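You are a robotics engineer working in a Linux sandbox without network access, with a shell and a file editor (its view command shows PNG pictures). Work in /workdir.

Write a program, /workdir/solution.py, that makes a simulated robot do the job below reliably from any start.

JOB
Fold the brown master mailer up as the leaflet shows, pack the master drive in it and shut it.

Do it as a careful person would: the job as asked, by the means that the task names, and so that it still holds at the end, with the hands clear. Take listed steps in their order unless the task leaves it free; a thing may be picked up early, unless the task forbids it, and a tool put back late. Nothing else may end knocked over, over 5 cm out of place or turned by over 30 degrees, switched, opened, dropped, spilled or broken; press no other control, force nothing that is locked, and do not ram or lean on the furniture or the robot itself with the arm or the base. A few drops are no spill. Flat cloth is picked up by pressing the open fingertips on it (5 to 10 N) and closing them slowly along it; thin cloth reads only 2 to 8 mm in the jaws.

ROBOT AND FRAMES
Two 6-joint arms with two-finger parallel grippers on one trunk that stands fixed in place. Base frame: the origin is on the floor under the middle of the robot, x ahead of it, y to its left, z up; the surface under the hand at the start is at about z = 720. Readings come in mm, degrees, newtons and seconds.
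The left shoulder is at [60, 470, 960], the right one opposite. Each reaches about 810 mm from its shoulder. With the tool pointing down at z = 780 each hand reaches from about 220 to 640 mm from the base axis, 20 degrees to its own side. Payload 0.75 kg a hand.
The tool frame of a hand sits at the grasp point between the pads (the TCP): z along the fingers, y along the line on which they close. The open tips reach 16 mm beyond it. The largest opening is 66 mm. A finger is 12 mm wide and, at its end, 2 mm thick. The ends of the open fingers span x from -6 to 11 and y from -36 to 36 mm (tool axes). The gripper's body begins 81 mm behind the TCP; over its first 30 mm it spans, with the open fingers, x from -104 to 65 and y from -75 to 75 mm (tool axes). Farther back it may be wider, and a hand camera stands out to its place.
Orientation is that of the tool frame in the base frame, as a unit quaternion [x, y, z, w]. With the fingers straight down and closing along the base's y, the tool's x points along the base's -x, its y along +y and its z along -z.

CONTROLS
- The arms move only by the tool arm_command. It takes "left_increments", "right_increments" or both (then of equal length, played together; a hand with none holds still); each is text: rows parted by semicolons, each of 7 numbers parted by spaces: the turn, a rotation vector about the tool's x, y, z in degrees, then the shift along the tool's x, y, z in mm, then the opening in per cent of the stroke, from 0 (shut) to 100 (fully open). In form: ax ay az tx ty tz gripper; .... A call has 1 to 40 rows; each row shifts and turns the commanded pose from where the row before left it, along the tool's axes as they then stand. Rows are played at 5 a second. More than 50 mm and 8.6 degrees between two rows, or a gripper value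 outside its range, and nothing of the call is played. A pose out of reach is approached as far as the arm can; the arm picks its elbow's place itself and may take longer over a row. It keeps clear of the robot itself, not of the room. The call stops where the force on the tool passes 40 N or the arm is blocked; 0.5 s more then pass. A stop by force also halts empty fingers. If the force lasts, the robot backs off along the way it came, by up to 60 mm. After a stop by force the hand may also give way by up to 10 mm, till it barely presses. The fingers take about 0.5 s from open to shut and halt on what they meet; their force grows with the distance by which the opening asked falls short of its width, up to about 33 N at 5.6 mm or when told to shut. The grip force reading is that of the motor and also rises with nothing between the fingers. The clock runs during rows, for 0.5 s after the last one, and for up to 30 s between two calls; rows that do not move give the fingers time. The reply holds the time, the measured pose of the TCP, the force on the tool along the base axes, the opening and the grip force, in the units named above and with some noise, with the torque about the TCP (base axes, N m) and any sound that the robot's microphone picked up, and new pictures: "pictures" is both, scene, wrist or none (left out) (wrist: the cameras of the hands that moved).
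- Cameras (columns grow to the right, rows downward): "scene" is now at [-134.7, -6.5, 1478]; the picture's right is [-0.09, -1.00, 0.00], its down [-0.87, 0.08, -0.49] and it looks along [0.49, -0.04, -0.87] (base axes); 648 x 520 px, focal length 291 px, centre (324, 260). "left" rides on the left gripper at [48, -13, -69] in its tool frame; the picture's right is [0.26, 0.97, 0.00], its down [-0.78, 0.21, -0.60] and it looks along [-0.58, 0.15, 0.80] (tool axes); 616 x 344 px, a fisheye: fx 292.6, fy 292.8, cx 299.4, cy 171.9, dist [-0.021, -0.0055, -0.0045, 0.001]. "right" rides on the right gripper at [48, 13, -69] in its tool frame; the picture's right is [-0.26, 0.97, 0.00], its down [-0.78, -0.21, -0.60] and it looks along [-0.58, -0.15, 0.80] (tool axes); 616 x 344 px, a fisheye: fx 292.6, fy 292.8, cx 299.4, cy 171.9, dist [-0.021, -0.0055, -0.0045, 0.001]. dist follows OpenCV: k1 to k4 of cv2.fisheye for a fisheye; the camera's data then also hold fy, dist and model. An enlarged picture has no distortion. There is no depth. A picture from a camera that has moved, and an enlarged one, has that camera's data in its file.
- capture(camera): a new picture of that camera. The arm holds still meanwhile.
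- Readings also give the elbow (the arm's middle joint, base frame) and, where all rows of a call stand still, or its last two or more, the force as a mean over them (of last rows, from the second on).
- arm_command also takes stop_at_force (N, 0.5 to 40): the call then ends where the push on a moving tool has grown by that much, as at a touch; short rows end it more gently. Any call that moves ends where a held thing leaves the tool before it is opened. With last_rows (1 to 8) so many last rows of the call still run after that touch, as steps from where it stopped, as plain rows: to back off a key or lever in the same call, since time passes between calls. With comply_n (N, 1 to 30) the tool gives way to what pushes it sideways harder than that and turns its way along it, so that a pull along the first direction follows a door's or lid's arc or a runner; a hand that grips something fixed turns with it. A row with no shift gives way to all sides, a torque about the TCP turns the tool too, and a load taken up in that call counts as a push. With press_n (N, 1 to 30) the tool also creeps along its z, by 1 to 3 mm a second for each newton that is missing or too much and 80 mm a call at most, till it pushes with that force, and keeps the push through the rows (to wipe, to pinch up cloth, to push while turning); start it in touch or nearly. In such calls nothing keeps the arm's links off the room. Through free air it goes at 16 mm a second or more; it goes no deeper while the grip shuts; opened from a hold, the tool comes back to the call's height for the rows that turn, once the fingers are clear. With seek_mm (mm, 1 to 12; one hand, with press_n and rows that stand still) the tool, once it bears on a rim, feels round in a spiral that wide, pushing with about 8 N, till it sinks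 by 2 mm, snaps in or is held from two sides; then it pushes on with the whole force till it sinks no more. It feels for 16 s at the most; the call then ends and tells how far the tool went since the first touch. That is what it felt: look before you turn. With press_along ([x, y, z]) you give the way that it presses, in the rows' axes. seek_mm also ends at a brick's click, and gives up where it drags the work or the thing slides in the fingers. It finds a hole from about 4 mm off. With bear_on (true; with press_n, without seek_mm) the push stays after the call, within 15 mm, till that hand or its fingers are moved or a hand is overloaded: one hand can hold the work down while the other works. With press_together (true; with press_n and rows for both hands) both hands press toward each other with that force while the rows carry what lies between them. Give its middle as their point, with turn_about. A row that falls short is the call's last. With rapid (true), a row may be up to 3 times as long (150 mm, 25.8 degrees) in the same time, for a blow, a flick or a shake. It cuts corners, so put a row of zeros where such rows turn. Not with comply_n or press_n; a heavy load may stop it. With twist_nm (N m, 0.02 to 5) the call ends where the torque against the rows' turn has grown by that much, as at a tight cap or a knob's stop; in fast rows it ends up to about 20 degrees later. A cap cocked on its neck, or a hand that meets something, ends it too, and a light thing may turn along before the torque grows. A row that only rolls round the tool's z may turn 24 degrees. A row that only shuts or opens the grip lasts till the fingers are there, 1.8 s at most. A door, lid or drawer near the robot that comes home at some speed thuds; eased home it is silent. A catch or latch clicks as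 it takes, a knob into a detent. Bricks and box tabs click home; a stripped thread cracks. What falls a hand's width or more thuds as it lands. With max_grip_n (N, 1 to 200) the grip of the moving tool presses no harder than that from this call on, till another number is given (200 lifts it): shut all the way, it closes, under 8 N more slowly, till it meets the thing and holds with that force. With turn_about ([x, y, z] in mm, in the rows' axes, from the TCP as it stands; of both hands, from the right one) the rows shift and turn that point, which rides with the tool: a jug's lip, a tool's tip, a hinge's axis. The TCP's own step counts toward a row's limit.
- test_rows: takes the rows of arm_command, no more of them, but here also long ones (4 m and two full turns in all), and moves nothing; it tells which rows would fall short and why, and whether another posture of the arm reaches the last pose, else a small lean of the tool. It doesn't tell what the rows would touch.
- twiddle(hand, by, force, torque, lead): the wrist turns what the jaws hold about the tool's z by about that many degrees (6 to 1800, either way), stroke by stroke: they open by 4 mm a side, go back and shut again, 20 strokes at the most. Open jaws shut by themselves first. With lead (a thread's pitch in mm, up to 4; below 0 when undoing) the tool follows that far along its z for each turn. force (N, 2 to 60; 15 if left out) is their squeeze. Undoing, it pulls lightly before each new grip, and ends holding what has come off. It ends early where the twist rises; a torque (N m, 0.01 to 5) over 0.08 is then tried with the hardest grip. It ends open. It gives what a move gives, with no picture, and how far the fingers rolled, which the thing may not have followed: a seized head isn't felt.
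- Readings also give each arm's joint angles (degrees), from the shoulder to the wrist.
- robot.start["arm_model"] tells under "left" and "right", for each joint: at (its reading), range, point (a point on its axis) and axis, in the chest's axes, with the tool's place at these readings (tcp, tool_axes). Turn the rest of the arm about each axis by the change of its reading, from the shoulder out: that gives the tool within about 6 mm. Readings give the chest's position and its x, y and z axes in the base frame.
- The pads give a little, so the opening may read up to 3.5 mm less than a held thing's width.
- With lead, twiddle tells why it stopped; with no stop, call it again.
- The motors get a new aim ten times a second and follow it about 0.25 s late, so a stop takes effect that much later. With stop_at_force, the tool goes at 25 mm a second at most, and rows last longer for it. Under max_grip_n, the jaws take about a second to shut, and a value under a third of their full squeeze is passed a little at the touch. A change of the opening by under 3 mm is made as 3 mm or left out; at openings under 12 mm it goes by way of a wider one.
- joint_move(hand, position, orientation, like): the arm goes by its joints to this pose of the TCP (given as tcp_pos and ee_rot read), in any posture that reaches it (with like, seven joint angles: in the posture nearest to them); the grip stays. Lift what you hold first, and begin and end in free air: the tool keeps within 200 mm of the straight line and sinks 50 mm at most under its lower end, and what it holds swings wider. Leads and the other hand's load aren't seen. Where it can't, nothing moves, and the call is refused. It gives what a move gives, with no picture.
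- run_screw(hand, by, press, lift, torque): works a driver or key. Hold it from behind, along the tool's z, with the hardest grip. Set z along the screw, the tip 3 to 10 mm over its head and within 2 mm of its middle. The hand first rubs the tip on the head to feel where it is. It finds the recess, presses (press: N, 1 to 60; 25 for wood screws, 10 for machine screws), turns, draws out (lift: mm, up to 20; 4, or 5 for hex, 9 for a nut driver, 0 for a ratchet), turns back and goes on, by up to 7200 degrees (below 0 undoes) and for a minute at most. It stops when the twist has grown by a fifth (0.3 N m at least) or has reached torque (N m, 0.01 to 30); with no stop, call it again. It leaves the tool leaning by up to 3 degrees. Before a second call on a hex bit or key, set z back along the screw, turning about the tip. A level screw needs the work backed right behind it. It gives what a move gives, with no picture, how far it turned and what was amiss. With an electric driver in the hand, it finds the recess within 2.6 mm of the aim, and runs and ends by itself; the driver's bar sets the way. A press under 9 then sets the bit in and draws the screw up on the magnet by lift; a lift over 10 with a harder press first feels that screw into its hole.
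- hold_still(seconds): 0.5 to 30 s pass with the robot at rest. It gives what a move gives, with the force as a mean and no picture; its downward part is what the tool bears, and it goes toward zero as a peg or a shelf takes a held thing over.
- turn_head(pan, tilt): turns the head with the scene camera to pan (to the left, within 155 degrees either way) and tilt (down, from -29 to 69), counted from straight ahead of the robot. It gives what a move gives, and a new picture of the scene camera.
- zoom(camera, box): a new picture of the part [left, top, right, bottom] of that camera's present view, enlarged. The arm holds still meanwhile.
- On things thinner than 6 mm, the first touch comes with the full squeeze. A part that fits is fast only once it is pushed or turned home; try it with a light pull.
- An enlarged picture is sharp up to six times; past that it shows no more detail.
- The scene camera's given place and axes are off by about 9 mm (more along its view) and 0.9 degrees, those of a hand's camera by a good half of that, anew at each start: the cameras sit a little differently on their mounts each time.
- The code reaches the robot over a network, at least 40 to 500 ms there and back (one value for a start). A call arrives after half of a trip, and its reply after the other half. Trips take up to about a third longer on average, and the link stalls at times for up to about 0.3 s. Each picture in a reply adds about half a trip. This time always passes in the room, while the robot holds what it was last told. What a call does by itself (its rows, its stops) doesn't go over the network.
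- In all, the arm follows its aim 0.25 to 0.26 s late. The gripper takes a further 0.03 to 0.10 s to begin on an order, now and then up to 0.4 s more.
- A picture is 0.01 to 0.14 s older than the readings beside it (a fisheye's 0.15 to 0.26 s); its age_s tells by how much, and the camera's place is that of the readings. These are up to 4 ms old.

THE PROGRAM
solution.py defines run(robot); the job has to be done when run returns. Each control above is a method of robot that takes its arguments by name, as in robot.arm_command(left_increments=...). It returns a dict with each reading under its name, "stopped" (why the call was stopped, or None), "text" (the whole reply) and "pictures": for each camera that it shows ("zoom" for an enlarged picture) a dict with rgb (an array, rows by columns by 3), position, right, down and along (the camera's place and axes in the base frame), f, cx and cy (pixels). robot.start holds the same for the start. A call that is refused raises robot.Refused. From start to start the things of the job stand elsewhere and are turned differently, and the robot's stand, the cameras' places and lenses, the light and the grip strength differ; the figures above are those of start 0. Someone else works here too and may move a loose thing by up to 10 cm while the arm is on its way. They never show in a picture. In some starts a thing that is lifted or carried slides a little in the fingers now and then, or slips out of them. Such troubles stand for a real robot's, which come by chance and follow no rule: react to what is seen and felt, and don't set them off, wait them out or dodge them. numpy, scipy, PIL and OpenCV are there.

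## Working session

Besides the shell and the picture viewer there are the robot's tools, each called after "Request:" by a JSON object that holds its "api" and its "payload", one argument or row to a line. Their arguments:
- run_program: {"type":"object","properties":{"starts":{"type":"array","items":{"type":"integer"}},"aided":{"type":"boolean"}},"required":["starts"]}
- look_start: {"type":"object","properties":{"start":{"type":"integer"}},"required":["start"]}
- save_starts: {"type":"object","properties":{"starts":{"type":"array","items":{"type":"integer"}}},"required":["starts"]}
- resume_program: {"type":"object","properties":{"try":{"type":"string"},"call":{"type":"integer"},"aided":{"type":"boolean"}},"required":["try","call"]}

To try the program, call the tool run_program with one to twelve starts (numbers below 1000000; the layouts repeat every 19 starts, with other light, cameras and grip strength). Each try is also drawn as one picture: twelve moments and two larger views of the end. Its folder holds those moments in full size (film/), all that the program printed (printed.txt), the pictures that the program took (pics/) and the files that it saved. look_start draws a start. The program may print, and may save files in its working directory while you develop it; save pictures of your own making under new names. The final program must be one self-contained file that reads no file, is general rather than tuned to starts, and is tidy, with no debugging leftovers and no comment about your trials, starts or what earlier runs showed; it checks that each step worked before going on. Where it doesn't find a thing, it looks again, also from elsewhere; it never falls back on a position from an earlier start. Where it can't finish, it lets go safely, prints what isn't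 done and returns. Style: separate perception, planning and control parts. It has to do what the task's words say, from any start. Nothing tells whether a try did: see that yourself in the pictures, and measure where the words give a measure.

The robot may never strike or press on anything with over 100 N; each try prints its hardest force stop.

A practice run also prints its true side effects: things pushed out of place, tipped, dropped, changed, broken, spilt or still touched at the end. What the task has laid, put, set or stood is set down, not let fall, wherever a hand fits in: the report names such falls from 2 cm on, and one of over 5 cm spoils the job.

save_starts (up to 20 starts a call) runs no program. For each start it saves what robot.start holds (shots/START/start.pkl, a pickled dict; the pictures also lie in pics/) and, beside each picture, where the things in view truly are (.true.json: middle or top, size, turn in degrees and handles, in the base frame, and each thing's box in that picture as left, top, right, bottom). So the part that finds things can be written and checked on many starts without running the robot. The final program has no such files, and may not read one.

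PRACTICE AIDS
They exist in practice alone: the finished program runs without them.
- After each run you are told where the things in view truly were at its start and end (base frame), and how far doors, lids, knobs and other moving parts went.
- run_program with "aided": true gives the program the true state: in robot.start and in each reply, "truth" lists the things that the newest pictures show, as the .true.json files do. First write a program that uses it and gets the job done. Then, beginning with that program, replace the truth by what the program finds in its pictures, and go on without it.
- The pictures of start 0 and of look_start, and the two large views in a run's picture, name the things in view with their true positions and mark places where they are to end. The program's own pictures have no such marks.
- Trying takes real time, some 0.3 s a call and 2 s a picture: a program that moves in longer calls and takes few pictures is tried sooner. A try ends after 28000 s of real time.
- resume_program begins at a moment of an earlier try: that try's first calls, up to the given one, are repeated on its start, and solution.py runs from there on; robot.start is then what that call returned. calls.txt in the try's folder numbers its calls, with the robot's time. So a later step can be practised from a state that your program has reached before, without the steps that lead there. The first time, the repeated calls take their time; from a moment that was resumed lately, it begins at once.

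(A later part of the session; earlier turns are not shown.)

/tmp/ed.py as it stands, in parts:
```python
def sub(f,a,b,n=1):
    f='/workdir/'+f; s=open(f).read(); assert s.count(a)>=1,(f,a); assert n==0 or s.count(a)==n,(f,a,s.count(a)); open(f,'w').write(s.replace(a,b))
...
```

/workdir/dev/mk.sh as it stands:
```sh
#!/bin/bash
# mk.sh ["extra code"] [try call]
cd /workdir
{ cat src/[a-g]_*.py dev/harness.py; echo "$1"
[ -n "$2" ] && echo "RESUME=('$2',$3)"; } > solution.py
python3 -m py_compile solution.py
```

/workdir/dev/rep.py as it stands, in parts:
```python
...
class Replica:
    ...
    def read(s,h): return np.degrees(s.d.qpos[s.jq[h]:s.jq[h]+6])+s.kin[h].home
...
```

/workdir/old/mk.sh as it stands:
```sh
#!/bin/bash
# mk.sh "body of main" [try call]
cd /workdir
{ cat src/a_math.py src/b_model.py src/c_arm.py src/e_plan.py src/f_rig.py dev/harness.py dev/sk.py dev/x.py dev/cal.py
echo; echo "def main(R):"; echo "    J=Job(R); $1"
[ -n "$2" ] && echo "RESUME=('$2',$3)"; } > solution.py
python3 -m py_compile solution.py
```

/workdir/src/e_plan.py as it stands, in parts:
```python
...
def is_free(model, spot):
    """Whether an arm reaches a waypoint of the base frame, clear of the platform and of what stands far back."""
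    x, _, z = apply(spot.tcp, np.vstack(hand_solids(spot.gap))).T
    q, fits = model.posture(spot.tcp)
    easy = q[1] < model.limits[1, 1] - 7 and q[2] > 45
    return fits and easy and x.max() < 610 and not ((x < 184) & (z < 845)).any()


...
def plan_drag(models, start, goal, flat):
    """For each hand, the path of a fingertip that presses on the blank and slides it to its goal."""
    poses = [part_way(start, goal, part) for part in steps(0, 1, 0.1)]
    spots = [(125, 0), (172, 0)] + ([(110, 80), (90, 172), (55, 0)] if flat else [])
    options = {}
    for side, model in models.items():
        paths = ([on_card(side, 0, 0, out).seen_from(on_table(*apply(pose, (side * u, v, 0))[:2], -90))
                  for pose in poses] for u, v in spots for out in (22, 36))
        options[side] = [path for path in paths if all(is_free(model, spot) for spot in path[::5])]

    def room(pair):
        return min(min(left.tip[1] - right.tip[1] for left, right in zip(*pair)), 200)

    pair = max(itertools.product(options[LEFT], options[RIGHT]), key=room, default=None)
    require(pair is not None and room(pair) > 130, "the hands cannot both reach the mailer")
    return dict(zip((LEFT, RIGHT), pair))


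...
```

```bash
cd /workdir; cat src/g_job.py
```

```text
# ======================================================================
# Control: the job
# ======================================================================


class Job:
    """Each step starts from what the camera shows and ends with a check, so that it can be tried again."""

    TRIES = 3

    def __init__(self, robot):
        self.rig = Rig(robot)
        self.eyes = Eyes(robot, self.rig.solids)
        self.mishaps = Trouble, robot.Refused
        self.calibration = None
        self.place = None  # where the mailer is being worked on
        self.grip = None  # the hand that steadies the box, and the wall that it holds
        self.locked = set()  # the sides whose tabs have clicked

    def steps(self):
        return [
            ("finding the mailer and the hands", self.get_bearings),
            ("laying the blank out", self.lay_out),
            ("raising the back wall", self.back_wall),
            ("raising the front wall", self.front_wall),
            ("folding the left ears in", lambda: self.ears(LEFT)),
            ("folding the right ears in", lambda: self.ears(RIGHT)),
            ("rolling the right side wall in", lambda: self.side_wall(RIGHT)),
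            ("rolling the left side wall in", lambda: self.side_wall(LEFT)),
            ("folding the left wing", lambda: self.wing(LEFT)),
            ("folding the right wing", lambda: self.wing(RIGHT)),
            ("folding the tuck flap", self.tuck),
            ("packing the drive", self.pack),
            ("shutting the lid", self.shut),
        ]

    def attempt(self, name, step):
        for tried in range(self.TRIES):
            try:
                if tried and self.place is not None:
                    self.look()
                self.bring_back()
                step()
                return True
            except self.mishaps as trouble:
                print(f"{name}: {trouble}")
                self.free_hands()
        return False

    # ---- Shared moves

    def look(self):
        self.eyes.look()
        self.rig.work = self.eyes.pose

    def look_again(self):
        """Just before a touch: the mailer has to be where it was."""
        before = self.eyes.pose
        self.look()
        require(near(before, self.eyes.pose, 15, 8), "the mailer has moved")

    def angle(self, name):
        return self.eyes.angles[name]

    @property
    def lid(self):
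        """The lid's angle from upright."""
        return self.angle("back") + self.angle("lid") - 90

    @property
    def models(self):
        return {side: arm.model for side, arm in self.rig.arms.items()}

    def withdraw(self, *sides):
        self.rig.swing({side: out_of_sight(side).seen_from(inverse(self.rig.work)) for side in sides or HAND})

    def free_hands(self):
        """From anywhere: stop pressing, let go, draw back along the fingers and move away."""
        rig = self.rig
        self.grip, rig.work = None, BENCH

        def draw_back(side):
            here, opening = rig.way(side).but(), rig.opening(side)
            loose = here.but(gap=min(STROKE, max(here.gap, opening + 24))) if opening > 1 else here
            rig.go(side, here, loose, loose, speed=60)
            rig.go(side, loose.but(back=50), speed=60)

        def rise(side):
            here = rig.way(side)
            rig.go(side, here.but(by=(side * max(0, 150 - side * here.tip[0]), 0, max(0, 150 - here.tip[2]))))

        for side, move in itertools.product(HAND, (draw_back, rise, self.withdraw)):
            try:
                move(side)
            except self.mishaps as trouble:
                print(f"clearing the {HAND[side]} hand: {trouble}")

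    def hold(self, spot, side, force):
        self.rig.go(side, spot.but(by=18 * UP))
        self.rig.go(side, spot, spot.pressing(force), speed=30)

    def unhold(self, side):
        here = self.rig.way(side)
        self.rig.go(side, here.but(), here.but(by=5 * UP), here.but(by=20 * UP))

    def steady(self, side, wall="front"):
        """Have the box held by a wall."""
        rig = self.rig
        if self.grip == (side, wall):
            return
        self.let_go()
        far, close, grip = wall_grip(side, wall)
        rig.swing({side: far, -side: parked(-side)})
        self.look_again()
        rig.go(side, close, grip, grip.but(gap=0), grip.but(gap=0), grip.but(gap=0).pressing(5), speed=80)
        self.grip = side, wall
        require(rig.opening(side) > 1, "the fingers missed the wall")
        self.look()

    def let_go(self):
        if self.grip:
            side = self.grip[0]
            here = self.rig.way(side).but()
            far, close, grip = wall_grip(*self.grip)
            self.grip = None
            self.rig.go(side, here, here.but(gap=36), here.but(gap=36),
                        *[here.but(by=spot.tip - grip.tip, gap=36) for spot in (close, far)])

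    def slide(self, goal, *sides):
        """Slide the mailer to another place on the table, with the hands as they are on it."""
        held = {side: [self.rig.way(side).but()] for side in sides}
        self.rig.work = goal
        self.rig.together(held, speed=45)
        self.eyes.pose = self.place = goal
        if self.grip:
            self.rig.go(self.grip[0], self.rig.way(self.grip[0]).pressing(5))

    def bring_back(self):
        """If the mailer has been pushed well off its place, slide it back by its flat side flaps or by a wall."""
        if self.place is None or near(self.place, self.eyes.pose, 25, 8):
            return
        self.let_go()
        self.withdraw()
        if self.angle(("outer", RIGHT)) < 20:
            self.drag(self.place)
        else:
            side = LEFT if self.eyes.pose[1, 3] > self.place[1, 3] - 30 else RIGHT
            self.steady(side, "side" if side in self.locked else "front")
            self.slide(self.place, side)
            self.let_go()
        self.withdraw()
        self.look()
        require(near(self.place, self.eyes.pose, 25, 8), "the mailer is not back in its place")

    # ---- Finding and laying out

    def get_bearings(self):
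        rig, eyes = self.rig, self.eyes
        rig.work = np.eye(4)
        self.withdraw()
        eyes.survey()
        self.calibration = Calibration({side: arm.nominal for side, arm in rig.arms.items()}, eyes.camera.pose)
        for spots in zip(*map(showing_fingers, HAND)):
            rig.swing(dict(zip(HAND, spots)))
            view = eyes.picture((spots[0].tip + spots[1].tip) / 2 + 15 * UP, 175)
            self.calibration.sights += [(side, rig.joints(side), view) for side in HAND]
        self.withdraw()
        self.calibration.fit(26)
        self.calibrate()
        eyes.note_surroundings()

    def calibrate(self):
        fit = self.calibration
        require(fit.fit(7) >= 5, "the fingertips are not clearly seen")
        for side, arm in self.rig.arms.items():
            arm.correct(fit.offsets(fit.x, side))
        self.eyes.move_camera(fit.camera_move(fit.x))
        self.look()

    def lay_out(self):
        """Put the drive aside if it is in the way, and slide the blank to where both hands can fold it."""
        rig, eyes = self.rig, self.eyes
        self.look()
        goal = flat_place(eyes.pose)
        if not is_aside(eyes.find_drive(), eyes.pose, goal):
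            self.carry_drive(place_aside(eyes.pose, goal, eyes.crowding))
            require(is_aside(eyes.find_drive(), eyes.pose, goal), "the drive is still in the way")
            self.look()
        self.drag(goal)
        self.feel_card({LEFT: on_card(LEFT, -80, 160, 36), RIGHT: on_card(RIGHT, 66, 150, 38, -10, 90)})
        rig.together({side: [rig.way(side).but(), rig.way(side).but(by=60 * UP)] for side in HAND})
        self.calibrate()
        self.place = goal

    def feel_card(self, spots):
        """Press on the flat card, which also tells how high the fingertips truly are."""
        rig = self.rig
        rig.swing({side: spot.but(by=70 * UP) for side, spot in spots.items()})
        self.look_again()
        rig.together({side: [spot.but(by=15 * UP)] for side, spot in spots.items()})
        rig.together({side: [spot, spot.pressing(8), spot.pressing(8)] for side, spot in spots.items()}, speed=30)
        self.calibration.touches += [(side, rig.joints(side), TABLE_Z + CARD - 1) for side in spots]

    def drag(self, goal):
        rig, eyes = self.rig, self.eyes
        for _ in range(3):
            paths = plan_drag(self.models, eyes.pose, goal, self.angle("back") < 20)
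            self.feel_card({side: path[0].seen_from(inverse(rig.work)) for side, path in paths.items()})
            rig.work = np.eye(4)
            paths = {side: [spot.but(by=(rig.tip(side)[2] - spot.tip[2]) * UP) for spot in path]
                     for side, path in paths.items()}
            rig.together({side: dragging(path, 9) for side, path in paths.items()}, speed=60)
            rig.together({side: [path[-1].pressing(force) for force in (6, 4, 2, 1, 0)] + [path[-1].but(by=5 * UP)]
                          for side, path in paths.items()}, speed=20)
            rig.together({side: [path[-1].but(by=70 * UP)] for side, path in paths.items()})
            eyes.pose = goal
            self.look()
            if near(goal, eyes.pose, 8, 3):
                break
        require(near(goal, eyes.pose, 16, 6), "the blank does not follow the fingers")

    def carry_drive(self, goal, route=()):
        """Carry the drive to a goal, low over the table; `route` holds the shifts from the goal to pass on the way."""
        rig, eyes = self.rig, self.eyes
        drive = eyes.find_drive()
        pick, path, place = plan_carry(self.models[RIGHT], drive, goal, route, eyes.crowding,
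                                       np.vstack(mailer_solids(eyes.pose, eyes.angles)))
        rig.work = np.eye(4)
        rig.swing({RIGHT: pick.but(by=110 * UP)})
        rig.go(RIGHT, pick.but(by=45 * UP))
        seen = eyes.drive_near(drive)
        require(seen is not None and near(drive, seen, 4, 5), "the drive has moved")
        rig.go(RIGHT, pick, pick.but(gap=0), pick.but(gap=0), speed=60)
        seen = eyes.drive_near(drive)
        require(self.holds_drive() and (seen is None or near(drive, seen, 10, 15)), "the fingers missed the drive")
        try:
            self.set_down(path, place)
        except self.mishaps:
            if self.holds_drive():
                self.set_down([rig.way(RIGHT).but(by=20 * UP), pick.but(by=(WALL + 32) * UP), path[0]], pick)
            raise
        self.withdraw(RIGHT)

    def holds_drive(self):
        return 46 < self.rig.opening(RIGHT) < 57 and self.rig.way(RIGHT).gap == 0

    def set_down(self, path, place):
        rig = self.rig
        rig.go(RIGHT, *[spot.but(gap=0) for spot in path], speed=100)
        require(self.holds_drive(), "the drive has slipped out of the fingers")
        rig.go(RIGHT, place.but(gap=0), place.but(gap=0).pressing(4), speed=20)
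        rig.go(RIGHT, *[place.but(by=z * UP, gap=gap) for z, gap in ((0, 62), (0, 62), (25, 62), (62, 50), (105, 50))],
               speed=80)

    # ---- Folding the tray

    def back_wall(self):
        rig, eyes = self.rig, self.eyes
        holder = on_card(RIGHT, 62, -23, 41, -8, 87)
        if self.angle("back") < 20:
            self.pry_wing()
            rig.go(LEFT, beside_wing(10, 25), *round_to_wing())
            self.unhold(RIGHT)
            self.hold(holder, RIGHT, 16)
            self.look()
            rig.go(LEFT, under_wing(-122, 3), under_wing(-96, 3), speed=40)
            pinch = wing_pinch(4, 3)
            rig.go(LEFT, *[rig.way(LEFT).towards(pinch, part) for part in steps(0.125, 1, 0.125)], pinch, pinch)
        else:
            pinch = wing_pinch(self.angle("back"), self.angle("lid"))
            rig.swing({LEFT: pinch.but(back=60, gap=STROKE), RIGHT: holder.but(by=(30, -20, 90))})
            self.look_again()
            self.hold(holder, RIGHT, 16)
            rig.go(LEFT, pinch.but(gap=STROKE), pinch, pinch, speed=60)
        require(rig.opening(LEFT) > 1, "the fingers missed the wing")
        eyes.expect({"back": 47, "lid": 5, WING: 30})
        rig.go(LEFT, *[wing_pinch(angle, push=2) for angle in steps(self.angle("back") + 8, 85, 7)],
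               *[wing_pinch(angle, 0) for angle in steps(80, 50, 10)], speed=70)
        self.unhold(RIGHT)
        self.look()
        self.slide(folding_place(self.place, eyes.crowding), LEFT, RIGHT)
        self.look()
        self.crease_back()
        self.crease_front()

    def pry_wing(self):
        rig = self.rig
        holder = on_card(RIGHT, 58, 170, 42, -15, 90)
        rig.swing({LEFT: beside_wing(8, 100), RIGHT: holder.but(by=100 * UP)})
        self.look_again()
        self.hold(holder, RIGHT, 19)
        self.look()
        holder = rig.way(RIGHT)
        for _ in range(3):
            if self.angle(WING) >= 18:
                break
            rig.go(LEFT, beside_wing(7, 40), beside_wing(7, 15))
            rig.go(LEFT, beside_wing(7, 0), beside_wing(7, -1).pressing(5), speed=25)
            floor = rig.tip(LEFT)[2]
            first = prying(floor, 32, 0.5)
            self.eyes.expect({WING: 32})
            for path in (first + [first[-1].but(), beside_wing(3, 16), beside_wing(5, floor + 2)],
                         prying(floor, 54, 2)):
                path = rig.spread(LEFT, path, 18)
                rig.together({LEFT: path, RIGHT: [holder.but(force=holder.force - spot.force * (0.6, 0.6, 0))
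                                                  for spot in path]})
            rig.go(LEFT, rig.way(LEFT).but(), beside_wing(14, 30))
            self.look()
        require(self.angle(WING) >= 18, "the wing does not lift")

    def crease_back(self):
        """Fold the back wall well past upright, so that it springs back to upright, and straighten the lid on it."""
        rig = self.rig
        self.hold(on_card(RIGHT, 76, -97, 45, -15), RIGHT, 24)
        self.eyes.expect({"back": 82, "lid": -3, WING: 2, (EAR[BACK], LEFT): -12, (EAR[BACK], RIGHT): -12})
        rig.go(LEFT, *[wing_pinch(angle, 8, push=3.5) for angle in steps(60, 155, 7)], speed=70)
        rig.wait(8)
        rig.go(LEFT, *[wing_pinch(angle, 0) for angle in steps(155, 92, 10)],
               *[wing_pinch(92, -angle, 0, angle / 9) for angle in steps(0, 42, 7)], wing_pinch(86, -8, 0), speed=70)
        self.unhold(RIGHT)
        require(rig.opening(LEFT) > 1, "the wing slipped out of the fingers")
        self.look()

    def crease_front(self):
        """Tip the blank over the pinned front wall, which then stands off the table for a finger to get under."""
        rig = self.rig
        self.hold(on_card(RIGHT, 70, -72, 45, -16), RIGHT, 20)
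        self.eyes.expect({"front": 20})
        rig.go(LEFT, *[tipped_forward(angle, 3) for angle in steps(0, 60, 6)], speed=60)
        rig.wait(2)
        rig.go(LEFT, *[tipped_forward(angle) for angle in steps(60, 22, 8)], speed=80)
        rig.go(LEFT, tipped_forward(22).but(gap=40), tipped_forward(22).but(gap=40, back=50))
        here = rig.way(RIGHT)
        rig.go(RIGHT, here.but(), here.but(by=14 * UP), speed=12)
        rig.go(RIGHT, here.but(by=(10, 0, 50)), way(RIGHT, (135, -60, 70), 45, -10))
        self.look()
        require(self.angle("back") > 65, "the back wall does not stay up")
        require(self.angle("front") > 10, "the front wall does not lift")

    def front_wall(self):
        rig = self.rig
        holder = on_card(RIGHT, 110, 9, 40)
        rig.swing({LEFT: way(LEFT, (-100, -50, 130), 10, -10, -80, STROKE), RIGHT: holder.but(by=(25, -30, 66))})
        self.look_again()
        self.hold(holder, RIGHT, 20)
        self.look()
        self.eyes.expect({"front": 87, (EAR[FRONT], LEFT): -9, (EAR[FRONT], RIGHT): -9})
        rig.go(LEFT, before_front(110).but(by=(0, 10, 0)), before_front(75), before_front(5), speed=160)
        rig.go(LEFT, *[front_push(angle, np.interp(angle, (8, 30, 120, 150), (0, 4, 6, 10)))
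                       for angle in steps(8, 148, 8)], speed=40)
        rig.wait(8)
        rig.go(LEFT, *[front_push(angle, max(0, (angle - 90) / 9)) for angle in steps(145, 75, 10)],
               front_push(75).but(by=(0, -5, 60)), speed=60)
        self.unhold(RIGHT)
        rig.go(LEFT, rig.way(LEFT).but(by=(-170, 0, 30)), speed=200)
        self.look()
        self.eyes.measure_by_edge("front")
        require(self.angle("front") > 65, "the front wall does not stay up")

    def ears(self, side):
        rig, eyes = self.rig, self.eyes
        self.steady(-side)
        for end in (FRONT, BACK):
            name = EAR[end], side
            if end == FRONT:
                eyes.measure_by_edge(name)
            if self.angle(name) > 60:
                continue
            eyes.expect({name: 85, "back": min(self.angle("back"), 74 if end == BACK else 90)})
            rig.go(side, ear_push(side, end, -42, 75, 45), ear_push(side, end, -42, radius=42), speed=150)
            last = ear_push(side, end, 168).but(force=(0, 3 * end, 0))
            rig.go(side, *[ear_push(side, end, angle) for angle in steps(-25, 160, 10)], last, last, last, speed=70)
            rig.go(side, *[ear_push(side, end, angle) for angle in steps(160, 70, 15)],
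                   ear_push(side, end, 70, 70, 45), way(side, (side * 160, 0, 85), 50))
            self.look()
            if end == FRONT:
                eyes.measure_by_edge(name)
            require(self.angle(name) > 60, f"the {EAR[end]} does not stay in")

    def side_wall(self, side):
        if side not in self.locked:
            self.steady(-side)
            if self.angle("back") < 80:
                self.right_back_wall(side)
            clicks = self.rig.clicks
            self.eyes.expect({(name, side): 90 for name in ("outer", "top", "inner")})
            if self.angle(("outer", side)) < 75:
                self.roll_side(side)
            else:
                self.rig.go(side, side_pinch(side, 46, 90, 6), side_pinch(side, 46, 40, 6), speed=60)
            self.seat_tabs(side, clicks)
            self.look()
        require(side in self.locked, "the tabs have not clicked into their slots")
        require(self.angle(("outer", side)) > 70, "the side wall does not stay up")

    def right_back_wall(self, side):
        """Folding the ears has bent the back wall outward; it has to be upright before they are locked in."""
        rig, lid = self.rig, self.angle("lid")
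        self.eyes.expect({"back": 88})
        rig.go(side, behind_lid(side, 85, lid, 160), behind_lid(side, 60, lid, 150), behind_lid(side, 60, lid),
               speed=150)
        rig.go(side, behind_lid(side, 80, lid), behind_lid(side, 95, lid), speed=50)
        rig.go(side, behind_lid(side, 80, lid), behind_lid(side, 80, lid, 170), speed=150)
        self.look()

    def roll_side(self, side):
        """The steadying hand tilts the box, so that a finger gets under the side flap and can take it up and over."""
        rig = self.rig
        held = rig.way(-side)
        rig.go(side, at_flap(side, SIDE_EDGE + 12, 70), at_flap(side, SIDE_EDGE + 12, 9))
        rig.go(-side, tilted(held, side, 0), tilted(held, side, 10), speed=30)
        rig.go(side, at_flap(side, SIDE_EDGE - 18, 9), speed=60)
        rig.together({-side: rig.spread(-side, [tilted(held, side, 0), held], 12),
                      side: rig.spread(side, [at_flap(side, SIDE_EDGE - 20, 16)], 8)})
        rig.go(side, *side_sweep(side), speed=45)
        if side == RIGHT:
            self.slide(TRAY_PLACE, LEFT, RIGHT)

    def seat_tabs(self, side, clicks):
        """Pinch the double wall and rock the hand till the tabs click."""
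        rig = self.rig
        rig.go(side, *[side_pinch(side, gap, z, 6) for gap, z in ((40, 30), (28, 31), (16, 32), (0, 32), (0, 32))],
               speed=20)
        for up, down in ((12, -14), (10, -18)):
            rig.go(side, *[side_pinch(side, 0, 31, up)] * 2, *[side_pinch(side, 0, 30, down)] * 2, speed=25)
            if rig.clicks > clicks:
                self.locked.add(side)
                break
        loose = rig.way(side).but(gap=30)
        rig.go(side, loose, loose, loose.but(back=60), loose.but(by=(side * 80, 0, 20), back=60), parked(side))

    # ---- The lid and the drive

    def wing(self, side):
        """Fold a wing by hand, then squeeze it flat against the lid so that it stays at a right angle."""
        rig, eyes, name = self.rig, self.eyes, ("wing", side)
        self.steady(-side, "front" if side == LEFT else "side")
        if side == RIGHT:
            self.slide(LID_PLACE, LEFT)
            self.look()

        def at(u, gap, fold=0.0, back=0.0):
            return at_wing(side, eyes.angles, u, gap, fold).but(back=back)

        rig.swing({side: at(50, STROKE, back=60)})
        start = self.angle(name)
        if start < 46:
            eyes.expect({name: 57})
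            rig.go(side, at(22, STROKE, start, 40), at(22, STROKE, start), at(22, 0, start), at(22, 0, start), speed=90)
            require(rig.opening(side) > 1, "the fingers missed the wing")
            rig.go(side, *[at(22, 0, angle) for angle in steps(start, 108, 8)], *[at(22, 0, 108)] * 8, speed=90)
            rig.go(side, *[at(22, 0, angle) for angle in steps(108, 60, 10)], at(22, 30, 60), at(22, 30, 60, 50),
                   at(55, 56, back=60))
            self.look()
        eyes.expect({name: 100})
        rig.go(side, at(45, 56))
        rig.go(side, at(10, 56), at(-14, 56), at(-22, 46), at(-24, 24), at(-24, 0), at(-24, 0), speed=40)
        rig.wait(2)
        rig.go(side, at(-24, 24), at(-20, 40), at(10, 46), at(55, 56, back=30), speed=60)
        self.look()
        require(self.angle(name) > 80, "the wing does not stay folded")

    def tuck(self):
        rig = self.rig
        self.steady(LEFT, "side")
        lid, tuck = self.lid, self.angle("tuck")
        out = tuck_lean(self.models[RIGHT], self.eyes.pose, lid, tuck)

        def folding(start, end, step):
            return [tuck_pinch(*blend([(0, *start), (1, *end)], part), out) for part in steps(0, 1, step)]

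        astride, loose = tuck_pinch(lid, tuck, out, STROKE), tuck_pinch(-45, 68, out, 40)
        rig.swing({RIGHT: astride.but(by=(60, 0, 0), back=50)})
        rig.go(RIGHT, astride.but(back=40), astride, astride.but(gap=0), astride.but(gap=0), speed=80)
        require(rig.opening(RIGHT) > 1, "the fingers missed the tuck flap")
        self.eyes.expect({"lid": -43, "tuck": 67})
        rig.go(RIGHT, *folding((lid, tuck), (-80, 120), 0.08), speed=70)
        rig.wait(4)
        rig.go(RIGHT, *folding((-80, 120), (-45, 68), 0.2), loose, loose.but(back=60), speed=70)
        rig.go(RIGHT, loose.but(by=(110, -30, 20), back=60))
        self.look()
        require(self.angle("tuck") > 48, "the tuck flap does not stay folded")

    def pack(self):
        eyes = self.eyes
        self.let_go()
        self.withdraw()
        self.look()
        if not eyes.drive_is_inside():
            self.carry_drive(eyes.pose @ shift(0, 1, CARD), OVER_THE_WALL)
            self.look()
            require(eyes.drive_is_inside(), "the drive is not in the box")

    def shut(self):
        """The right hand brings the lid down and tucks its flap in, while the left one backs the box."""
        rig, eyes = self.rig, self.eyes
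        lid, tuck = min(self.lid, 25), self.angle("tuck")
        path = lowering_lid(lid, tuck)
        ready = path[0].but(by=18 * np.array([0, cosd(lid + tuck), sind(lid + tuck)]))
        rig.swing({RIGHT: ready.but(by=(130, -40, 10))})
        self.look_again()
        eyes.expect({"lid": 45, "tuck": 93})
        rig.go(RIGHT, ready.but(by=(70, 0, 10)), ready)
        rig.go(RIGHT, *path, speed=50)
        rig.swing({LEFT: behind_box(15, 90, -170)})
        self.look()
        eyes.expect({"lid": 90, "tuck": 90, ("wing", LEFT): 92, ("wing", RIGHT): 92})
        rig.go(LEFT, behind_box(26, 70, -100), behind_box(26, 30), behind_box(24, 10))
        rig.go(LEFT, behind_box(12, 8), behind_box(12, 3), behind_box(12, 3).pressing(14), speed=25)
        rig.go(RIGHT, *[lid_span(*angles, force=(0, 4, -3)) for angles in [(52, 116)] * 5 + [(62, 116), (71, 114)]],
               speed=20)
        rig.go(RIGHT, on_lid(73, -4, 5), on_lid(80, 8, 7), on_lid(89, 10, 9), speed=20)
        rig.wait(4)
        rig.go(RIGHT, on_lid(90, 10).but(by=5 * UP), speed=20)
        here = rig.way(LEFT)
        rig.together({RIGHT: [on_lid(90, 10).but(by=70 * UP), on_lid(90, 0).but(by=(170, 0, 90))],
                      LEFT: [here.but(by=by) for by in ((0, 0, 0), (0, 15, 10), (0, 20, 80), (-170, 0, 110))]})
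        self.withdraw()
        rig.wait(3)
        self.look()
        require(self.lid > 75 and eyes.top_is_even(), "the lid does not stay shut")


def run(robot):
    job = Job(robot)
    todo = job.steps()
    for done, (name, step) in enumerate(todo):
        if not job.attempt(name, step):
            print("Not done: " + ", ".join(name for name, _ in todo[done:]))
            return
    print("The mailer is folded, packed and shut.")
```

```bash
cd /workdir; cat dev/harness.py; cat dev/mc.py; cat /tmp/ed.py; cat /tmp/sc.py
```

```text
# ---- development harness: logging, truth-based eyes, record/resume ----
import sys, pickle, time, glob
np.set_printoptions(precision=1,suppress=True,linewidth=220)
_TN={'front':'front wall','back':'back wall','lid':'lid','tuck':'tuck flap','front ear':'front ear','back ear':'back ear','outer':'outer wall','top':'wall top','inner':'inner wall','wing':'lid wing'}
_AB={'front':'F','back':'B','lid':'lid','tuck':'tuck','front ear':'fe','back ear':'be','outer':'o','top':'t','inner':'i','wing':'w'}
def _tn(n): return 'brown master mailer '+(_TN[n] if isinstance(n,str) else HAND[n[1]]+' '+_TN[n[0]])
def ab(n): return _AB[n] if isinstance(n,str) else HAND[n[1]][0]+_AB[n[0]]
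def true_angles(r):
    T={x['name']:x for x in r.get('truth',[])}
    return {n:T[_tn(n)]['now'] for n in PANELS if n!='base' and _tn(n) in T}
def true_drive(r):
    for x in r.get('truth',[]):
        if x['name']=='master drive': return x
def true_pose(r,known={}):
    T={x['name']:x for x in r.get('truth',[])}; A={**known,**true_angles(r)}; P=[];Q=[]; b=T.get('brown master mailer')
    if b: P.append((0,0)); Q.append(b['centre'][:2])
    for n,(par,p,_,_) in PANELS.items():
        if par is None or _tn(n) not in T or n[0]=='wing': continue
        q=par; ok=True
        while q!='base': ok&=q in A; q=PANELS[q][0]
        if ok: P.append(panel_point(par,A,p[0],{'back ear':83.5,'front ear':-83.5}.get(n[0],p[1]),MID)[:2]); Q.append(T[_tn(n)]['pivot'][:2])
    if len(P)<2 and not b: return None
    P=np.array(P,float);Q=np.array(Q,float); p=P-P.mean(0); q=Q-Q.mean(0); y=np.radians(b['yaw']) if b else 0; w=3e3 if b else 0
    yaw=np.degrees(np.arctan2((p[:,0]*q[:,1]-p[:,1]*q[:,0]).sum()+w*np.sin(y),(p*q).sum()+w*np.cos(y)))
    return on_table(*(Q.mean(0)-turn((0,0,1),yaw)[:2,:2]@P.mean(0)),yaw)
OUT=[]; FINE=False; ECHO=False; T00=time.time(); RESUME=None
def say(*a):
    OUT.append(' '.join(str(x) for x in a))
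    if ECHO: print(OUT[-1])
    else: open('out.txt','w').write('\n'.join(OUT)+'\n')
class Rec:
    def __init__(s,robot):
        s._r=robot; s.Refused=robot.Refused; s._old=[]; s.rig=None; s.A={}; s.shown={}; s.P=None; s.ptxt=''
        if RESUME and not ECHO: s._old=pickle.load(open(glob.glob('/workdir/runs/'+RESUME[0]+'*/rec.pkl')[0],'rb'))[:RESUME[1]+1]
        s.start=s._old[0][2] if s._old else robot.start; s._log=[('start',{},s.start)]
    def note(s,i,name,kw,r):
        f=sys._getframe(2)
        while f.f_code.co_name in ('go','swing','together','play','wait','look','picture','<lambda>','_look','track','looking_round'): f=f.f_back
        s.A.update(true_angles(r)); P=true_pose(r,s.A); s.P=s.P if P is None else P; t='%d %.0f %s'%(i,r.get('time',0),f.f_code.co_name if name=='arm_command' else name[:4])
        if s.P is not None:
            b=[x for x in r.get('truth',[]) if x['name']=='brown master mailer']
            p=' (%.0f %.0f %.0f%s)'%(s.P[0,3],s.P[1,3],yaw_of(s.P),' t%g'%b[0]['tilt'] if b and b[0]['tilt'] else '')
            if p!=s.ptxt: t+=p; s.ptxt=p
        for n,a in s.A.items():
            if abs(a-s.shown.get(n,0))>=1.5: t+=' %s=%.0f'%(ab(n),a); s.shown[n]=a
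        for sd,h in HAND.items():
            if s.rig and h+'_increments' in kw:
                arm=s.rig.arms[sd]; M=arm.model.chain(arm.joints(r))[0]; I=inverse(s.rig.work if s.P is None else s.P); v=lambda x:' '.join(('%.1f' if FINE else '%.0f')%(a+1e-9) for a in x).replace('-0 ','0 ')
                t+=' |%s %s e %s F %s o%.0f'%(h[0],v(apply(I@M,arm.way.contact)),v(I[:3,:3]@(apply(M,arm.way.contact)-arm.way.tip)),v(-I[:3,:3]@r[h+'_wrist_force']),r[h+'_opening'])
        x=' '.join(l for l in r.get('text','').split('\n') if not l.startswith(('left_','right_','chest','head','time','left joints allow','right joints allow','stops so far','taken')))
        if name!='zoom': say(t,'' if 'of its own' in x else x[:200])
    def __getattr__(s,name):
        def f(**kw):
            i=len(s._log)
            if i<len(s._old):
                assert s._old[i][0]==name,(i,name,s._old[i][0]); r=s._old[i][2]
                if s._old[i][1]!=kw: say('!! differs',i)
            else:
                try: r=getattr(s._r,name)(**kw)
                except s.Refused as e: r=dict(refused=str(e))
            s._log.append((name,kw,r))
            if 'refused' in r: say('REFUSED',r['refused']); raise s.Refused(r['refused'])
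            s.note(i,name,kw,r); return r
        return f

_print=print
def print(*a):
    if ECHO: _print(*a)
    else: say('##',*a); _print(*a)
LOOKS=[]
_Eyes=Eyes
class Eyes(_Eyes):
    def track(s,pose):
        R=s.robot; before=dict(s.angles); worked=dict(s.expected); out=_Eyes.track(s,pose); share,p,A,_=out
        LOOKS.append(dict(i=len(R._log)-1,pose=pose,before=before,angles={**before,**worked},worked=worked,out=(p,A,share),mount=s.mount,screens=s.screens(),P=R.P,A=dict(R.A),pal=vars(s.palette),clutter=list(s.clutter)))
        if R.P is not None:
            d=inverse(R.P)@p
            say('   see %d sh %.2f d(%.1f %.1f %.1f)'%(len(R._log)-1,share,d[0,3],d[1,3],yaw_of(d)),' '.join('%s %.0f/%.0f'%(ab(n),A[n],R.A.get(n,0)) for n in A if n in worked or (n in('back','lid') and abs(A[n]-R.A.get(n,0))>3)))
        else: say('   see %d sh %.2f (%.0f %.0f %.0f)'%(len(R._log)-1,share,p[0,3],p[1,3],yaw_of(p)),' '.join('%s %.0f'%(ab(n),A[n]) for n in A if n in worked or n in('back','lid')))
        return out
    def measure_by_edge(s,name): _Eyes.measure_by_edge(s,name); say('   edge',ab(name),s.angles[name],s.robot.A.get(name))
    def top_is_even(s):
        r=_Eyes.top_is_even(s); say('   even',r,[round(float(s.view.roughness(apply(s.pose,block(steps(u-4,u+4,2),steps(-42,42,1),[WALL+CARD]))).reshape(5,-1).mean(0).max()),2) for u in (-64,64)]); return r
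    def drive_near(s,guess,height=0.):
        p=_Eyes.drive_near(s,guess,height); d=true_drive(s.robot._log[-1][2])
        say('   drive',None if p is None else '%.1f %.1f %.0f'%(p[0,3],p[1,3],wrap(yaw_of(p),180)),d and (d['centre'],wrap(d['yaw'],180),d['tilt'])); return p
_Cal=Calibration
class Calibration(_Cal):
    def fit(s,reach):
        t=time.process_time(); n=_Cal.fit(s,reach); tips=np.vstack(hand_solids(0)[:2])
        say('   cal',n,s.x,np.array([apply(s.tool(s.x,sd,q),tips)[:,2].min()-z for sd,q,z in s.touches]),'%.1fs'%(time.process_time()-t)); return n
class TruthEyes:
    def __init__(s,robot,screens): s.R=robot; s.pose=None; s.angles={n:0. for n in PANELS if n!='base'}
    def look(s): s.R.capture(camera='scene'); s.angles.update(s.R.A); s.pose=s.R.P
    def expect(s,a): pass
    def measure_by_edge(s,n): pass
    def top_is_even(s): return True
    def crowding(s,p): return 0
    def find_drive(s): d=true_drive(s.R.capture(camera='scene')); return on_table(*d['centre'][:2],d['yaw'])
    def drive_near(s,guess,height=0): return s.find_drive()
    drive_is_inside=_Eyes.drive_is_inside
_Job=Job
class Job(_Job):
    def __init__(s,robot): _Job.__init__(s,robot); robot.rig=s.rig; globals()['J']=s
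    def steps(s): return _Job.steps(s)[FIRST:LAST]
FIRST=0; LAST=None
_run=run
def run(robot):
    R=Rec(robot)
    try: _run(R)
    except Exception:
        import traceback; say(traceback.format_exc()); raise
    finally:
        if not ECHO: pickle.dump(R._log,open('rec.pkl','wb')); pickle.dump(LOOKS,open('looks.pkl','wb'))
# kinematic dry run of the whole job with margins
exec(open('/workdir/dev/dbg.py').read())
import json,collections
st=pickle.load(open('/workdir/shots/12/start.pkl','rb'))
M=collections.defaultdict(list)
C=collections.defaultdict(list); NOW={}
SL=json.load(open('/workdir/dev/sleeves.json'))
import functools
@functools.lru_cache(None)
def _hp(g): return np.unique(np.vstack([filled(p) for p in hand_solids(g)]).round(),axis=0)
def HP(g): return _hp(round(g/11)*11)
def clear(P):
    x,y=SL[NOW['n']]; P=P-(0,0,720)
    def cyl(cx,cy,r,h): d=np.stack([np.hypot(P[:,0]-cx,P[:,1]-cy)-r,P[:,2]-h],1); return np.where((d<0).all(1),d.max(1),np.linalg.norm(np.maximum(d,0),axis=1))
    mic=np.min([cyl(x,y,23,107),cyl(x-92,y-3,22,50),cyl(x-172,y-5,27,67),cyl(x-55,y-135,60,15),cyl(x-55,y-135,22,152)],axis=0)
    lf=np.where((P[:,1]<y+72)|(P[:,1]>y+305),((x+160+P[:,2]*.73)-P[:,0])*.8,99)
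    dr=np.array([99.])
    if NOW['drive'] is not None: d=np.abs(apply(inverse(NOW['drive']),P+(0,0,720))-(0,0,10))-(48,27,11); dr=np.where((d<0).all(1),d.max(1),np.linalg.norm(np.maximum(d,0),axis=1))
    return mic,lf,dr
class Bot:
    start=st; Refused=KeyError
def caller():
    f=sys._getframe(2)
    while f.f_code.co_name in ('go','swing','together','play','hold','unhold','<lambda>','slide'): f=f.f_back
    return '%s:%d'%(f.f_code.co_name,f.f_lineno)
def plat(pose,gap):
    best=99
    for S in hand_solids(gap):
        P=apply(pose,S); P=np.vstack([P,*[(P[:,None]*t+P[None]*(1-t)).reshape(-1,3) for t in (.25,.5)]])
        d=np.stack([P[:,0]-178,P[:,2]-833],1); best=min(best,np.where((d<0).all(1),d.max(1),np.linalg.norm(np.maximum(d,0),axis=1)).min())
    return best
class DRig(Rig):
    def play(s,paths):
        c=caller(); s.clicks+=1
        for side,ps in paths.items():
            arm=s.arms[side]
            if arm.command is None: arm.command=arm.nominal.chain(arm.q)[0]
            for g,q in ps:
                dq=np.abs(q-arm.q).max(); arm.rows([(g,q)]); lo,hi=arm.model.limits.T
                qa=arm.nominal.solve(arm.command,q)[0]
                M[(s.step,c,HAND[side][0])].append((qa[2],np.minimum(qa-lo,hi-qa)[[0,1,3,4,5]].min(),abs(q[4]),dq,plat(arm.command,g.gap) if arm.command[0,3]<350 else 99,apply(g.tcp,np.vstack(hand_solids(g.gap)))[:,0].max()))
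                if side==RIGHT or g.tip[0]>430:
                    P=apply(g.tcp,HP(g.gap))
                    for nm,d in zip(('mic','leaflet','drive'),clear(P)): C[(s.step,c,HAND[side][0],nm)].append((d.min(),NOW['n']))
        return max(map(len,paths.values())),False
    def joints(s,side): return s.arms[side].q
    def opening(s,side): return 50 if sys._getframe(1).f_code.co_name =='holds_drive' else 2
    def wait(s,t): pass
class DEyes:
    def __init__(s,pose,drive,rng): s.pose=pose; s.drive=drive; s.rng=rng; s.angles={n:0. for n in PANELS if n!='base'}; s.n=np.zeros(3)
    e={}; inside=False
    def expect(s,e): s.e={**s.e,**e}
    def measure_by_edge(s,n): pass
    def top_is_even(s): return True
    def crowding(s,p): return int((clear(p)[0]<10).sum())
    def drive_is_inside(s): return s.inside
    def look(s):
        s.angles.update({k:v+s.rng.uniform(-4,4) for k,v in s.e.items()}); s.e={}
        n=s.n*.7+s.rng.uniform(-1,1,3)*(3,3,1.5); s.pose=nudged(s.pose,n-s.n); s.n=n
        if s.angles['back']>60 and -30<s.angles['lid']<20: s.angles['lid']=s.rng.uniform(-13,0)
    def find_drive(s): return s.drive
    def drive_near(s,g,h=0): return s.drive
class _C: touches=[]
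def dry(n,seed,first=1,last=None,setup=None):
    rng=np.random.default_rng(seed)
    T={t['name']:t for t in json.load(open('/workdir/shots/%d/pics/000_scene.true.json'%n))['things']}
    b,d=T['brown master mailer'],T['master drive']; J=Job(Bot); J.rig=DRig(Bot); sh=rng.normal(0,4,2)
    J.eyes=DEyes(on_table(*(b['centre'][:2]+sh),b['yaw']),on_table(*(d['centre'][:2]+sh),d['yaw']),rng); J.calibration=_C; J.calibrate=J.look
    for a in J.rig.arms.values(): a.correct(rng.normal(0,1,6)*(1.1,.4,.5,3.5,1.2,4.5))
    cd=J.carry_drive
    def carry(goal,*a):
        NOW['drive']=None; cd(goal,*a); J.eyes.drive=goal; J.eyes.inside=bool(a); NOW['drive']=None if a else goal
    NOW.update(n=n,drive=J.eyes.drive)
    J.carry_drive=carry; J.rig.step=0; J.withdraw()
    if setup: setup(J,rng)
    for i,(name,step) in list(enumerate(J.steps()))[first:last]:
        J.rig.step=i
        try: step()
        except Trouble as e:
            import traceback; print(n,seed,name,e,[(f.name,f.lineno) for f in traceback.extract_tb(e.__traceback__)][1:-3]); J.grip=None; J.withdraw()
            if i==1: J.place=J.eyes.pose=flat_place(J.eyes.pose)
def report():
    for k,v in sorted(M.items(),key=lambda kv:kv[0][0]):
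        v=np.array(v); lo=v.min(0); hi=v.max(0); t=''
        if lo[0]<24: t+=' elbow %.0f'%lo[0]
        if lo[1]<6: t+=' limit %.0f'%lo[1]
        if hi[3]>14: t+=' speed %.0f (pitch %.0f)'%(hi[3],lo[2])
        if lo[4]<8: t+=' platform %.0f'%lo[4]
        if hi[5]>650: t+=' far %.0f'%hi[5]
        if t: print(k,t,src.split('\n')[int(k[1].split(':')[1])-1].strip()[:70])
    for k,v in sorted(C.items(),key=lambda kv:kv[0][0]):
        if min(v)[0]<15: print(k,'%.0f'%min(v)[0],sorted({n for d,n in v if d<15}),src.split('\n')[int(k[1].split(':')[1])-1].strip()[:60])
if __name__=='__main__': exec(sys.argv[1]); report()
def sub(f,a,b,n=1):
    f='/workdir/'+f; s=open(f).read(); assert s.count(a)>=1,(f,a); assert n==0 or s.count(a)==n,(f,a,s.count(a)); open(f,'w').write(s.replace(a,b))
def between(f,a,b,new):
    f='/workdir/'+f; s=open(f).read(); i=s.index(a); j=s.index(b,i); open(f,'w').write(s[:i]+new+s[j:])
A,B,C,D,E,F,G=['src/%s.py'%n for n in 'a_math b_model c_arm d_see e_plan f_rig g_job'.split()]
exec(open('/workdir/dev/mc.py').read().split("if __name__")[0])
K={s:Arm(s,st).nominal for s in HAND}
def info(side,w,P):
    w=w.seen_from(P); q,f=K[side].posture(w.tcp); lo,hi=K[side].limits.T
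    m=np.minimum(q-lo,hi-q); m[2]=99
    return '%s q%s lim %.0f(j%d) plat %.0f far %.0f'%('ok' if f else 'NO',q.round(),m.min(),m.argmin(),plat(w.tcp,w.gap),apply(w.tcp,np.vstack(hand_solids(w.gap)))[:,0].max())
```

```bash
cd /workdir; python3 - <<'E'
exec(open('/tmp/ed.py').read())
sub(E,"model.limits[1, 1] - 7","model.limits[1, 1] - 4")
sub(E,"spots = [(125, 0), (172, 0)] +","spots = [(125, 0), (172, 0), (184, 0)] +")
E
time python3 dev/mc.py "for n in range(19): dry(n,n)"
```

```text
(1, 'feel_card:1433', 'l')  platform 7 rig.together({side: [spot.but(by=15 * UP)] for side, spot in spots.ite
(1, 'feel_card:1433', 'r')  limit 5 rig.together({side: [spot.but(by=15 * UP)] for side, spot in spots.ite
(1, 'feel_card:1434', 'l')  platform 6 rig.together({side: [spot, spot.pressing(8), spot.pressing(8)] for sid
(1, 'feel_card:1434', 'r')  limit 2 rig.together({side: [spot, spot.pressing(8), spot.pressing(8)] for sid
(2, 'pry_wing:1524', 'r')  limit 4 self.hold(holder, RIGHT, 19)
(2, 'pry_wing:1538', 'r')  limit 4 rig.together({LEFT: path, RIGHT: [holder.but(force=holder.force - spot
(2, 'back_wall:1496', 'r')  limit 5 self.unhold(RIGHT)
(2, 'back_wall:1497', 'r')  limit 6 platform 0 self.hold(holder, RIGHT, 16)
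(2, 'back_wall:1512', 'r')  limit 6 platform 1 self.unhold(RIGHT)
(2, 'crease_back:1547', 'r')  platform 3 self.hold(on_card(RIGHT, 76, -97, 45, -15), RIGHT, 24)
(2, 'crease_back:1553', 'r')  platform 4 self.unhold(RIGHT)
(3, 'front_wall:1581', 'l')  platform -5 rig.go(LEFT, before_front(110).but(by=(0, 10, 0)), before_front(75), b
(3, 'front_wall:1582', 'l')  platform 4 rig.go(LEFT, *[front_push(angle, np.interp(angle, (8, 30, 120, 150), (
(4, 'ears:1603', 'l')  speed 18 (pitch 35) rig.go(side, ear_push(side, end, -42, 75, 45), ear_push(side, end, -42
(5, 'ears:1603', 'r')  speed 23 (pitch 25) rig.go(side, ear_push(side, end, -42, 75, 45), ear_push(side, end, -42
(6, 'right_back_wall:1633', 'r')  limit 5 rig.go(side, behind_lid(side, 85, lid, 160), behind_lid(side, 60, lid,
(7, 'seat_tabs:1663', 'l')  speed 16 (pitch 29) rig.go(side, loose, loose, loose.but(back=60), loose.but(by=(side * 80
(10, 'tuck:1710', 'r')  speed 28 (pitch 3) rig.go(RIGHT, *folding((lid, tuck), (-80, 120), 0.08), speed=70)
(10, 'tuck:1712', 'r')  speed 24 (pitch 3) rig.go(RIGHT, *folding((-80, 120), (-45, 68), 0.2), loose, loose.but(b
(2, 'pry_wing:1524', 'r', 'drive') 13 [0, 3, 10, 15] self.hold(holder, RIGHT, 19)
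(2, 'pry_wing:1538', 'r', 'drive') 13 [0, 3, 10, 15] rig.together({LEFT: path, RIGHT: [holder.but(force=holder.fo
(2, 'back_wall:1496', 'r', 'drive') 13 [0, 3, 10, 15] self.unhold(RIGHT)
(5, 'ears:1603', 'r', 'drive') 7 [0, 1, 2, 3, 4, 6, 7, 8, 9, 10, 11, 12, 13, 14, 15, 16, 17, 18] rig.go(side, ear_push(side, end, -42, 75, 45), ear_push(side
(5, 'ears:1605', 'r', 'drive') 7 [0, 1, 2, 3, 4, 5, 6, 7, 8, 9, 10, 11, 12, 13, 14, 15, 16, 17, 18] rig.go(side, *[ear_push(side, end, angle) for angle in steps
(6, 'roll_side:1643', 'r', 'mic') 13 [18] rig.go(side, at_flap(side, SIDE_EDGE + 12, 70), at_flap(side
(11, 'set_down:1482', 'r', 'mic') 7 [10, 15] rig.go(RIGHT, *[spot.but(gap=0) for spot in path], speed=100
real	3m2.227s
user	2m57.930s
sys	0m0.218s
```

```bash
cd /workdir; dev/mk.sh; rm -rf /tmp/src_v2; cp -r src /tmp/src_v2
```

```text
(no output)
```

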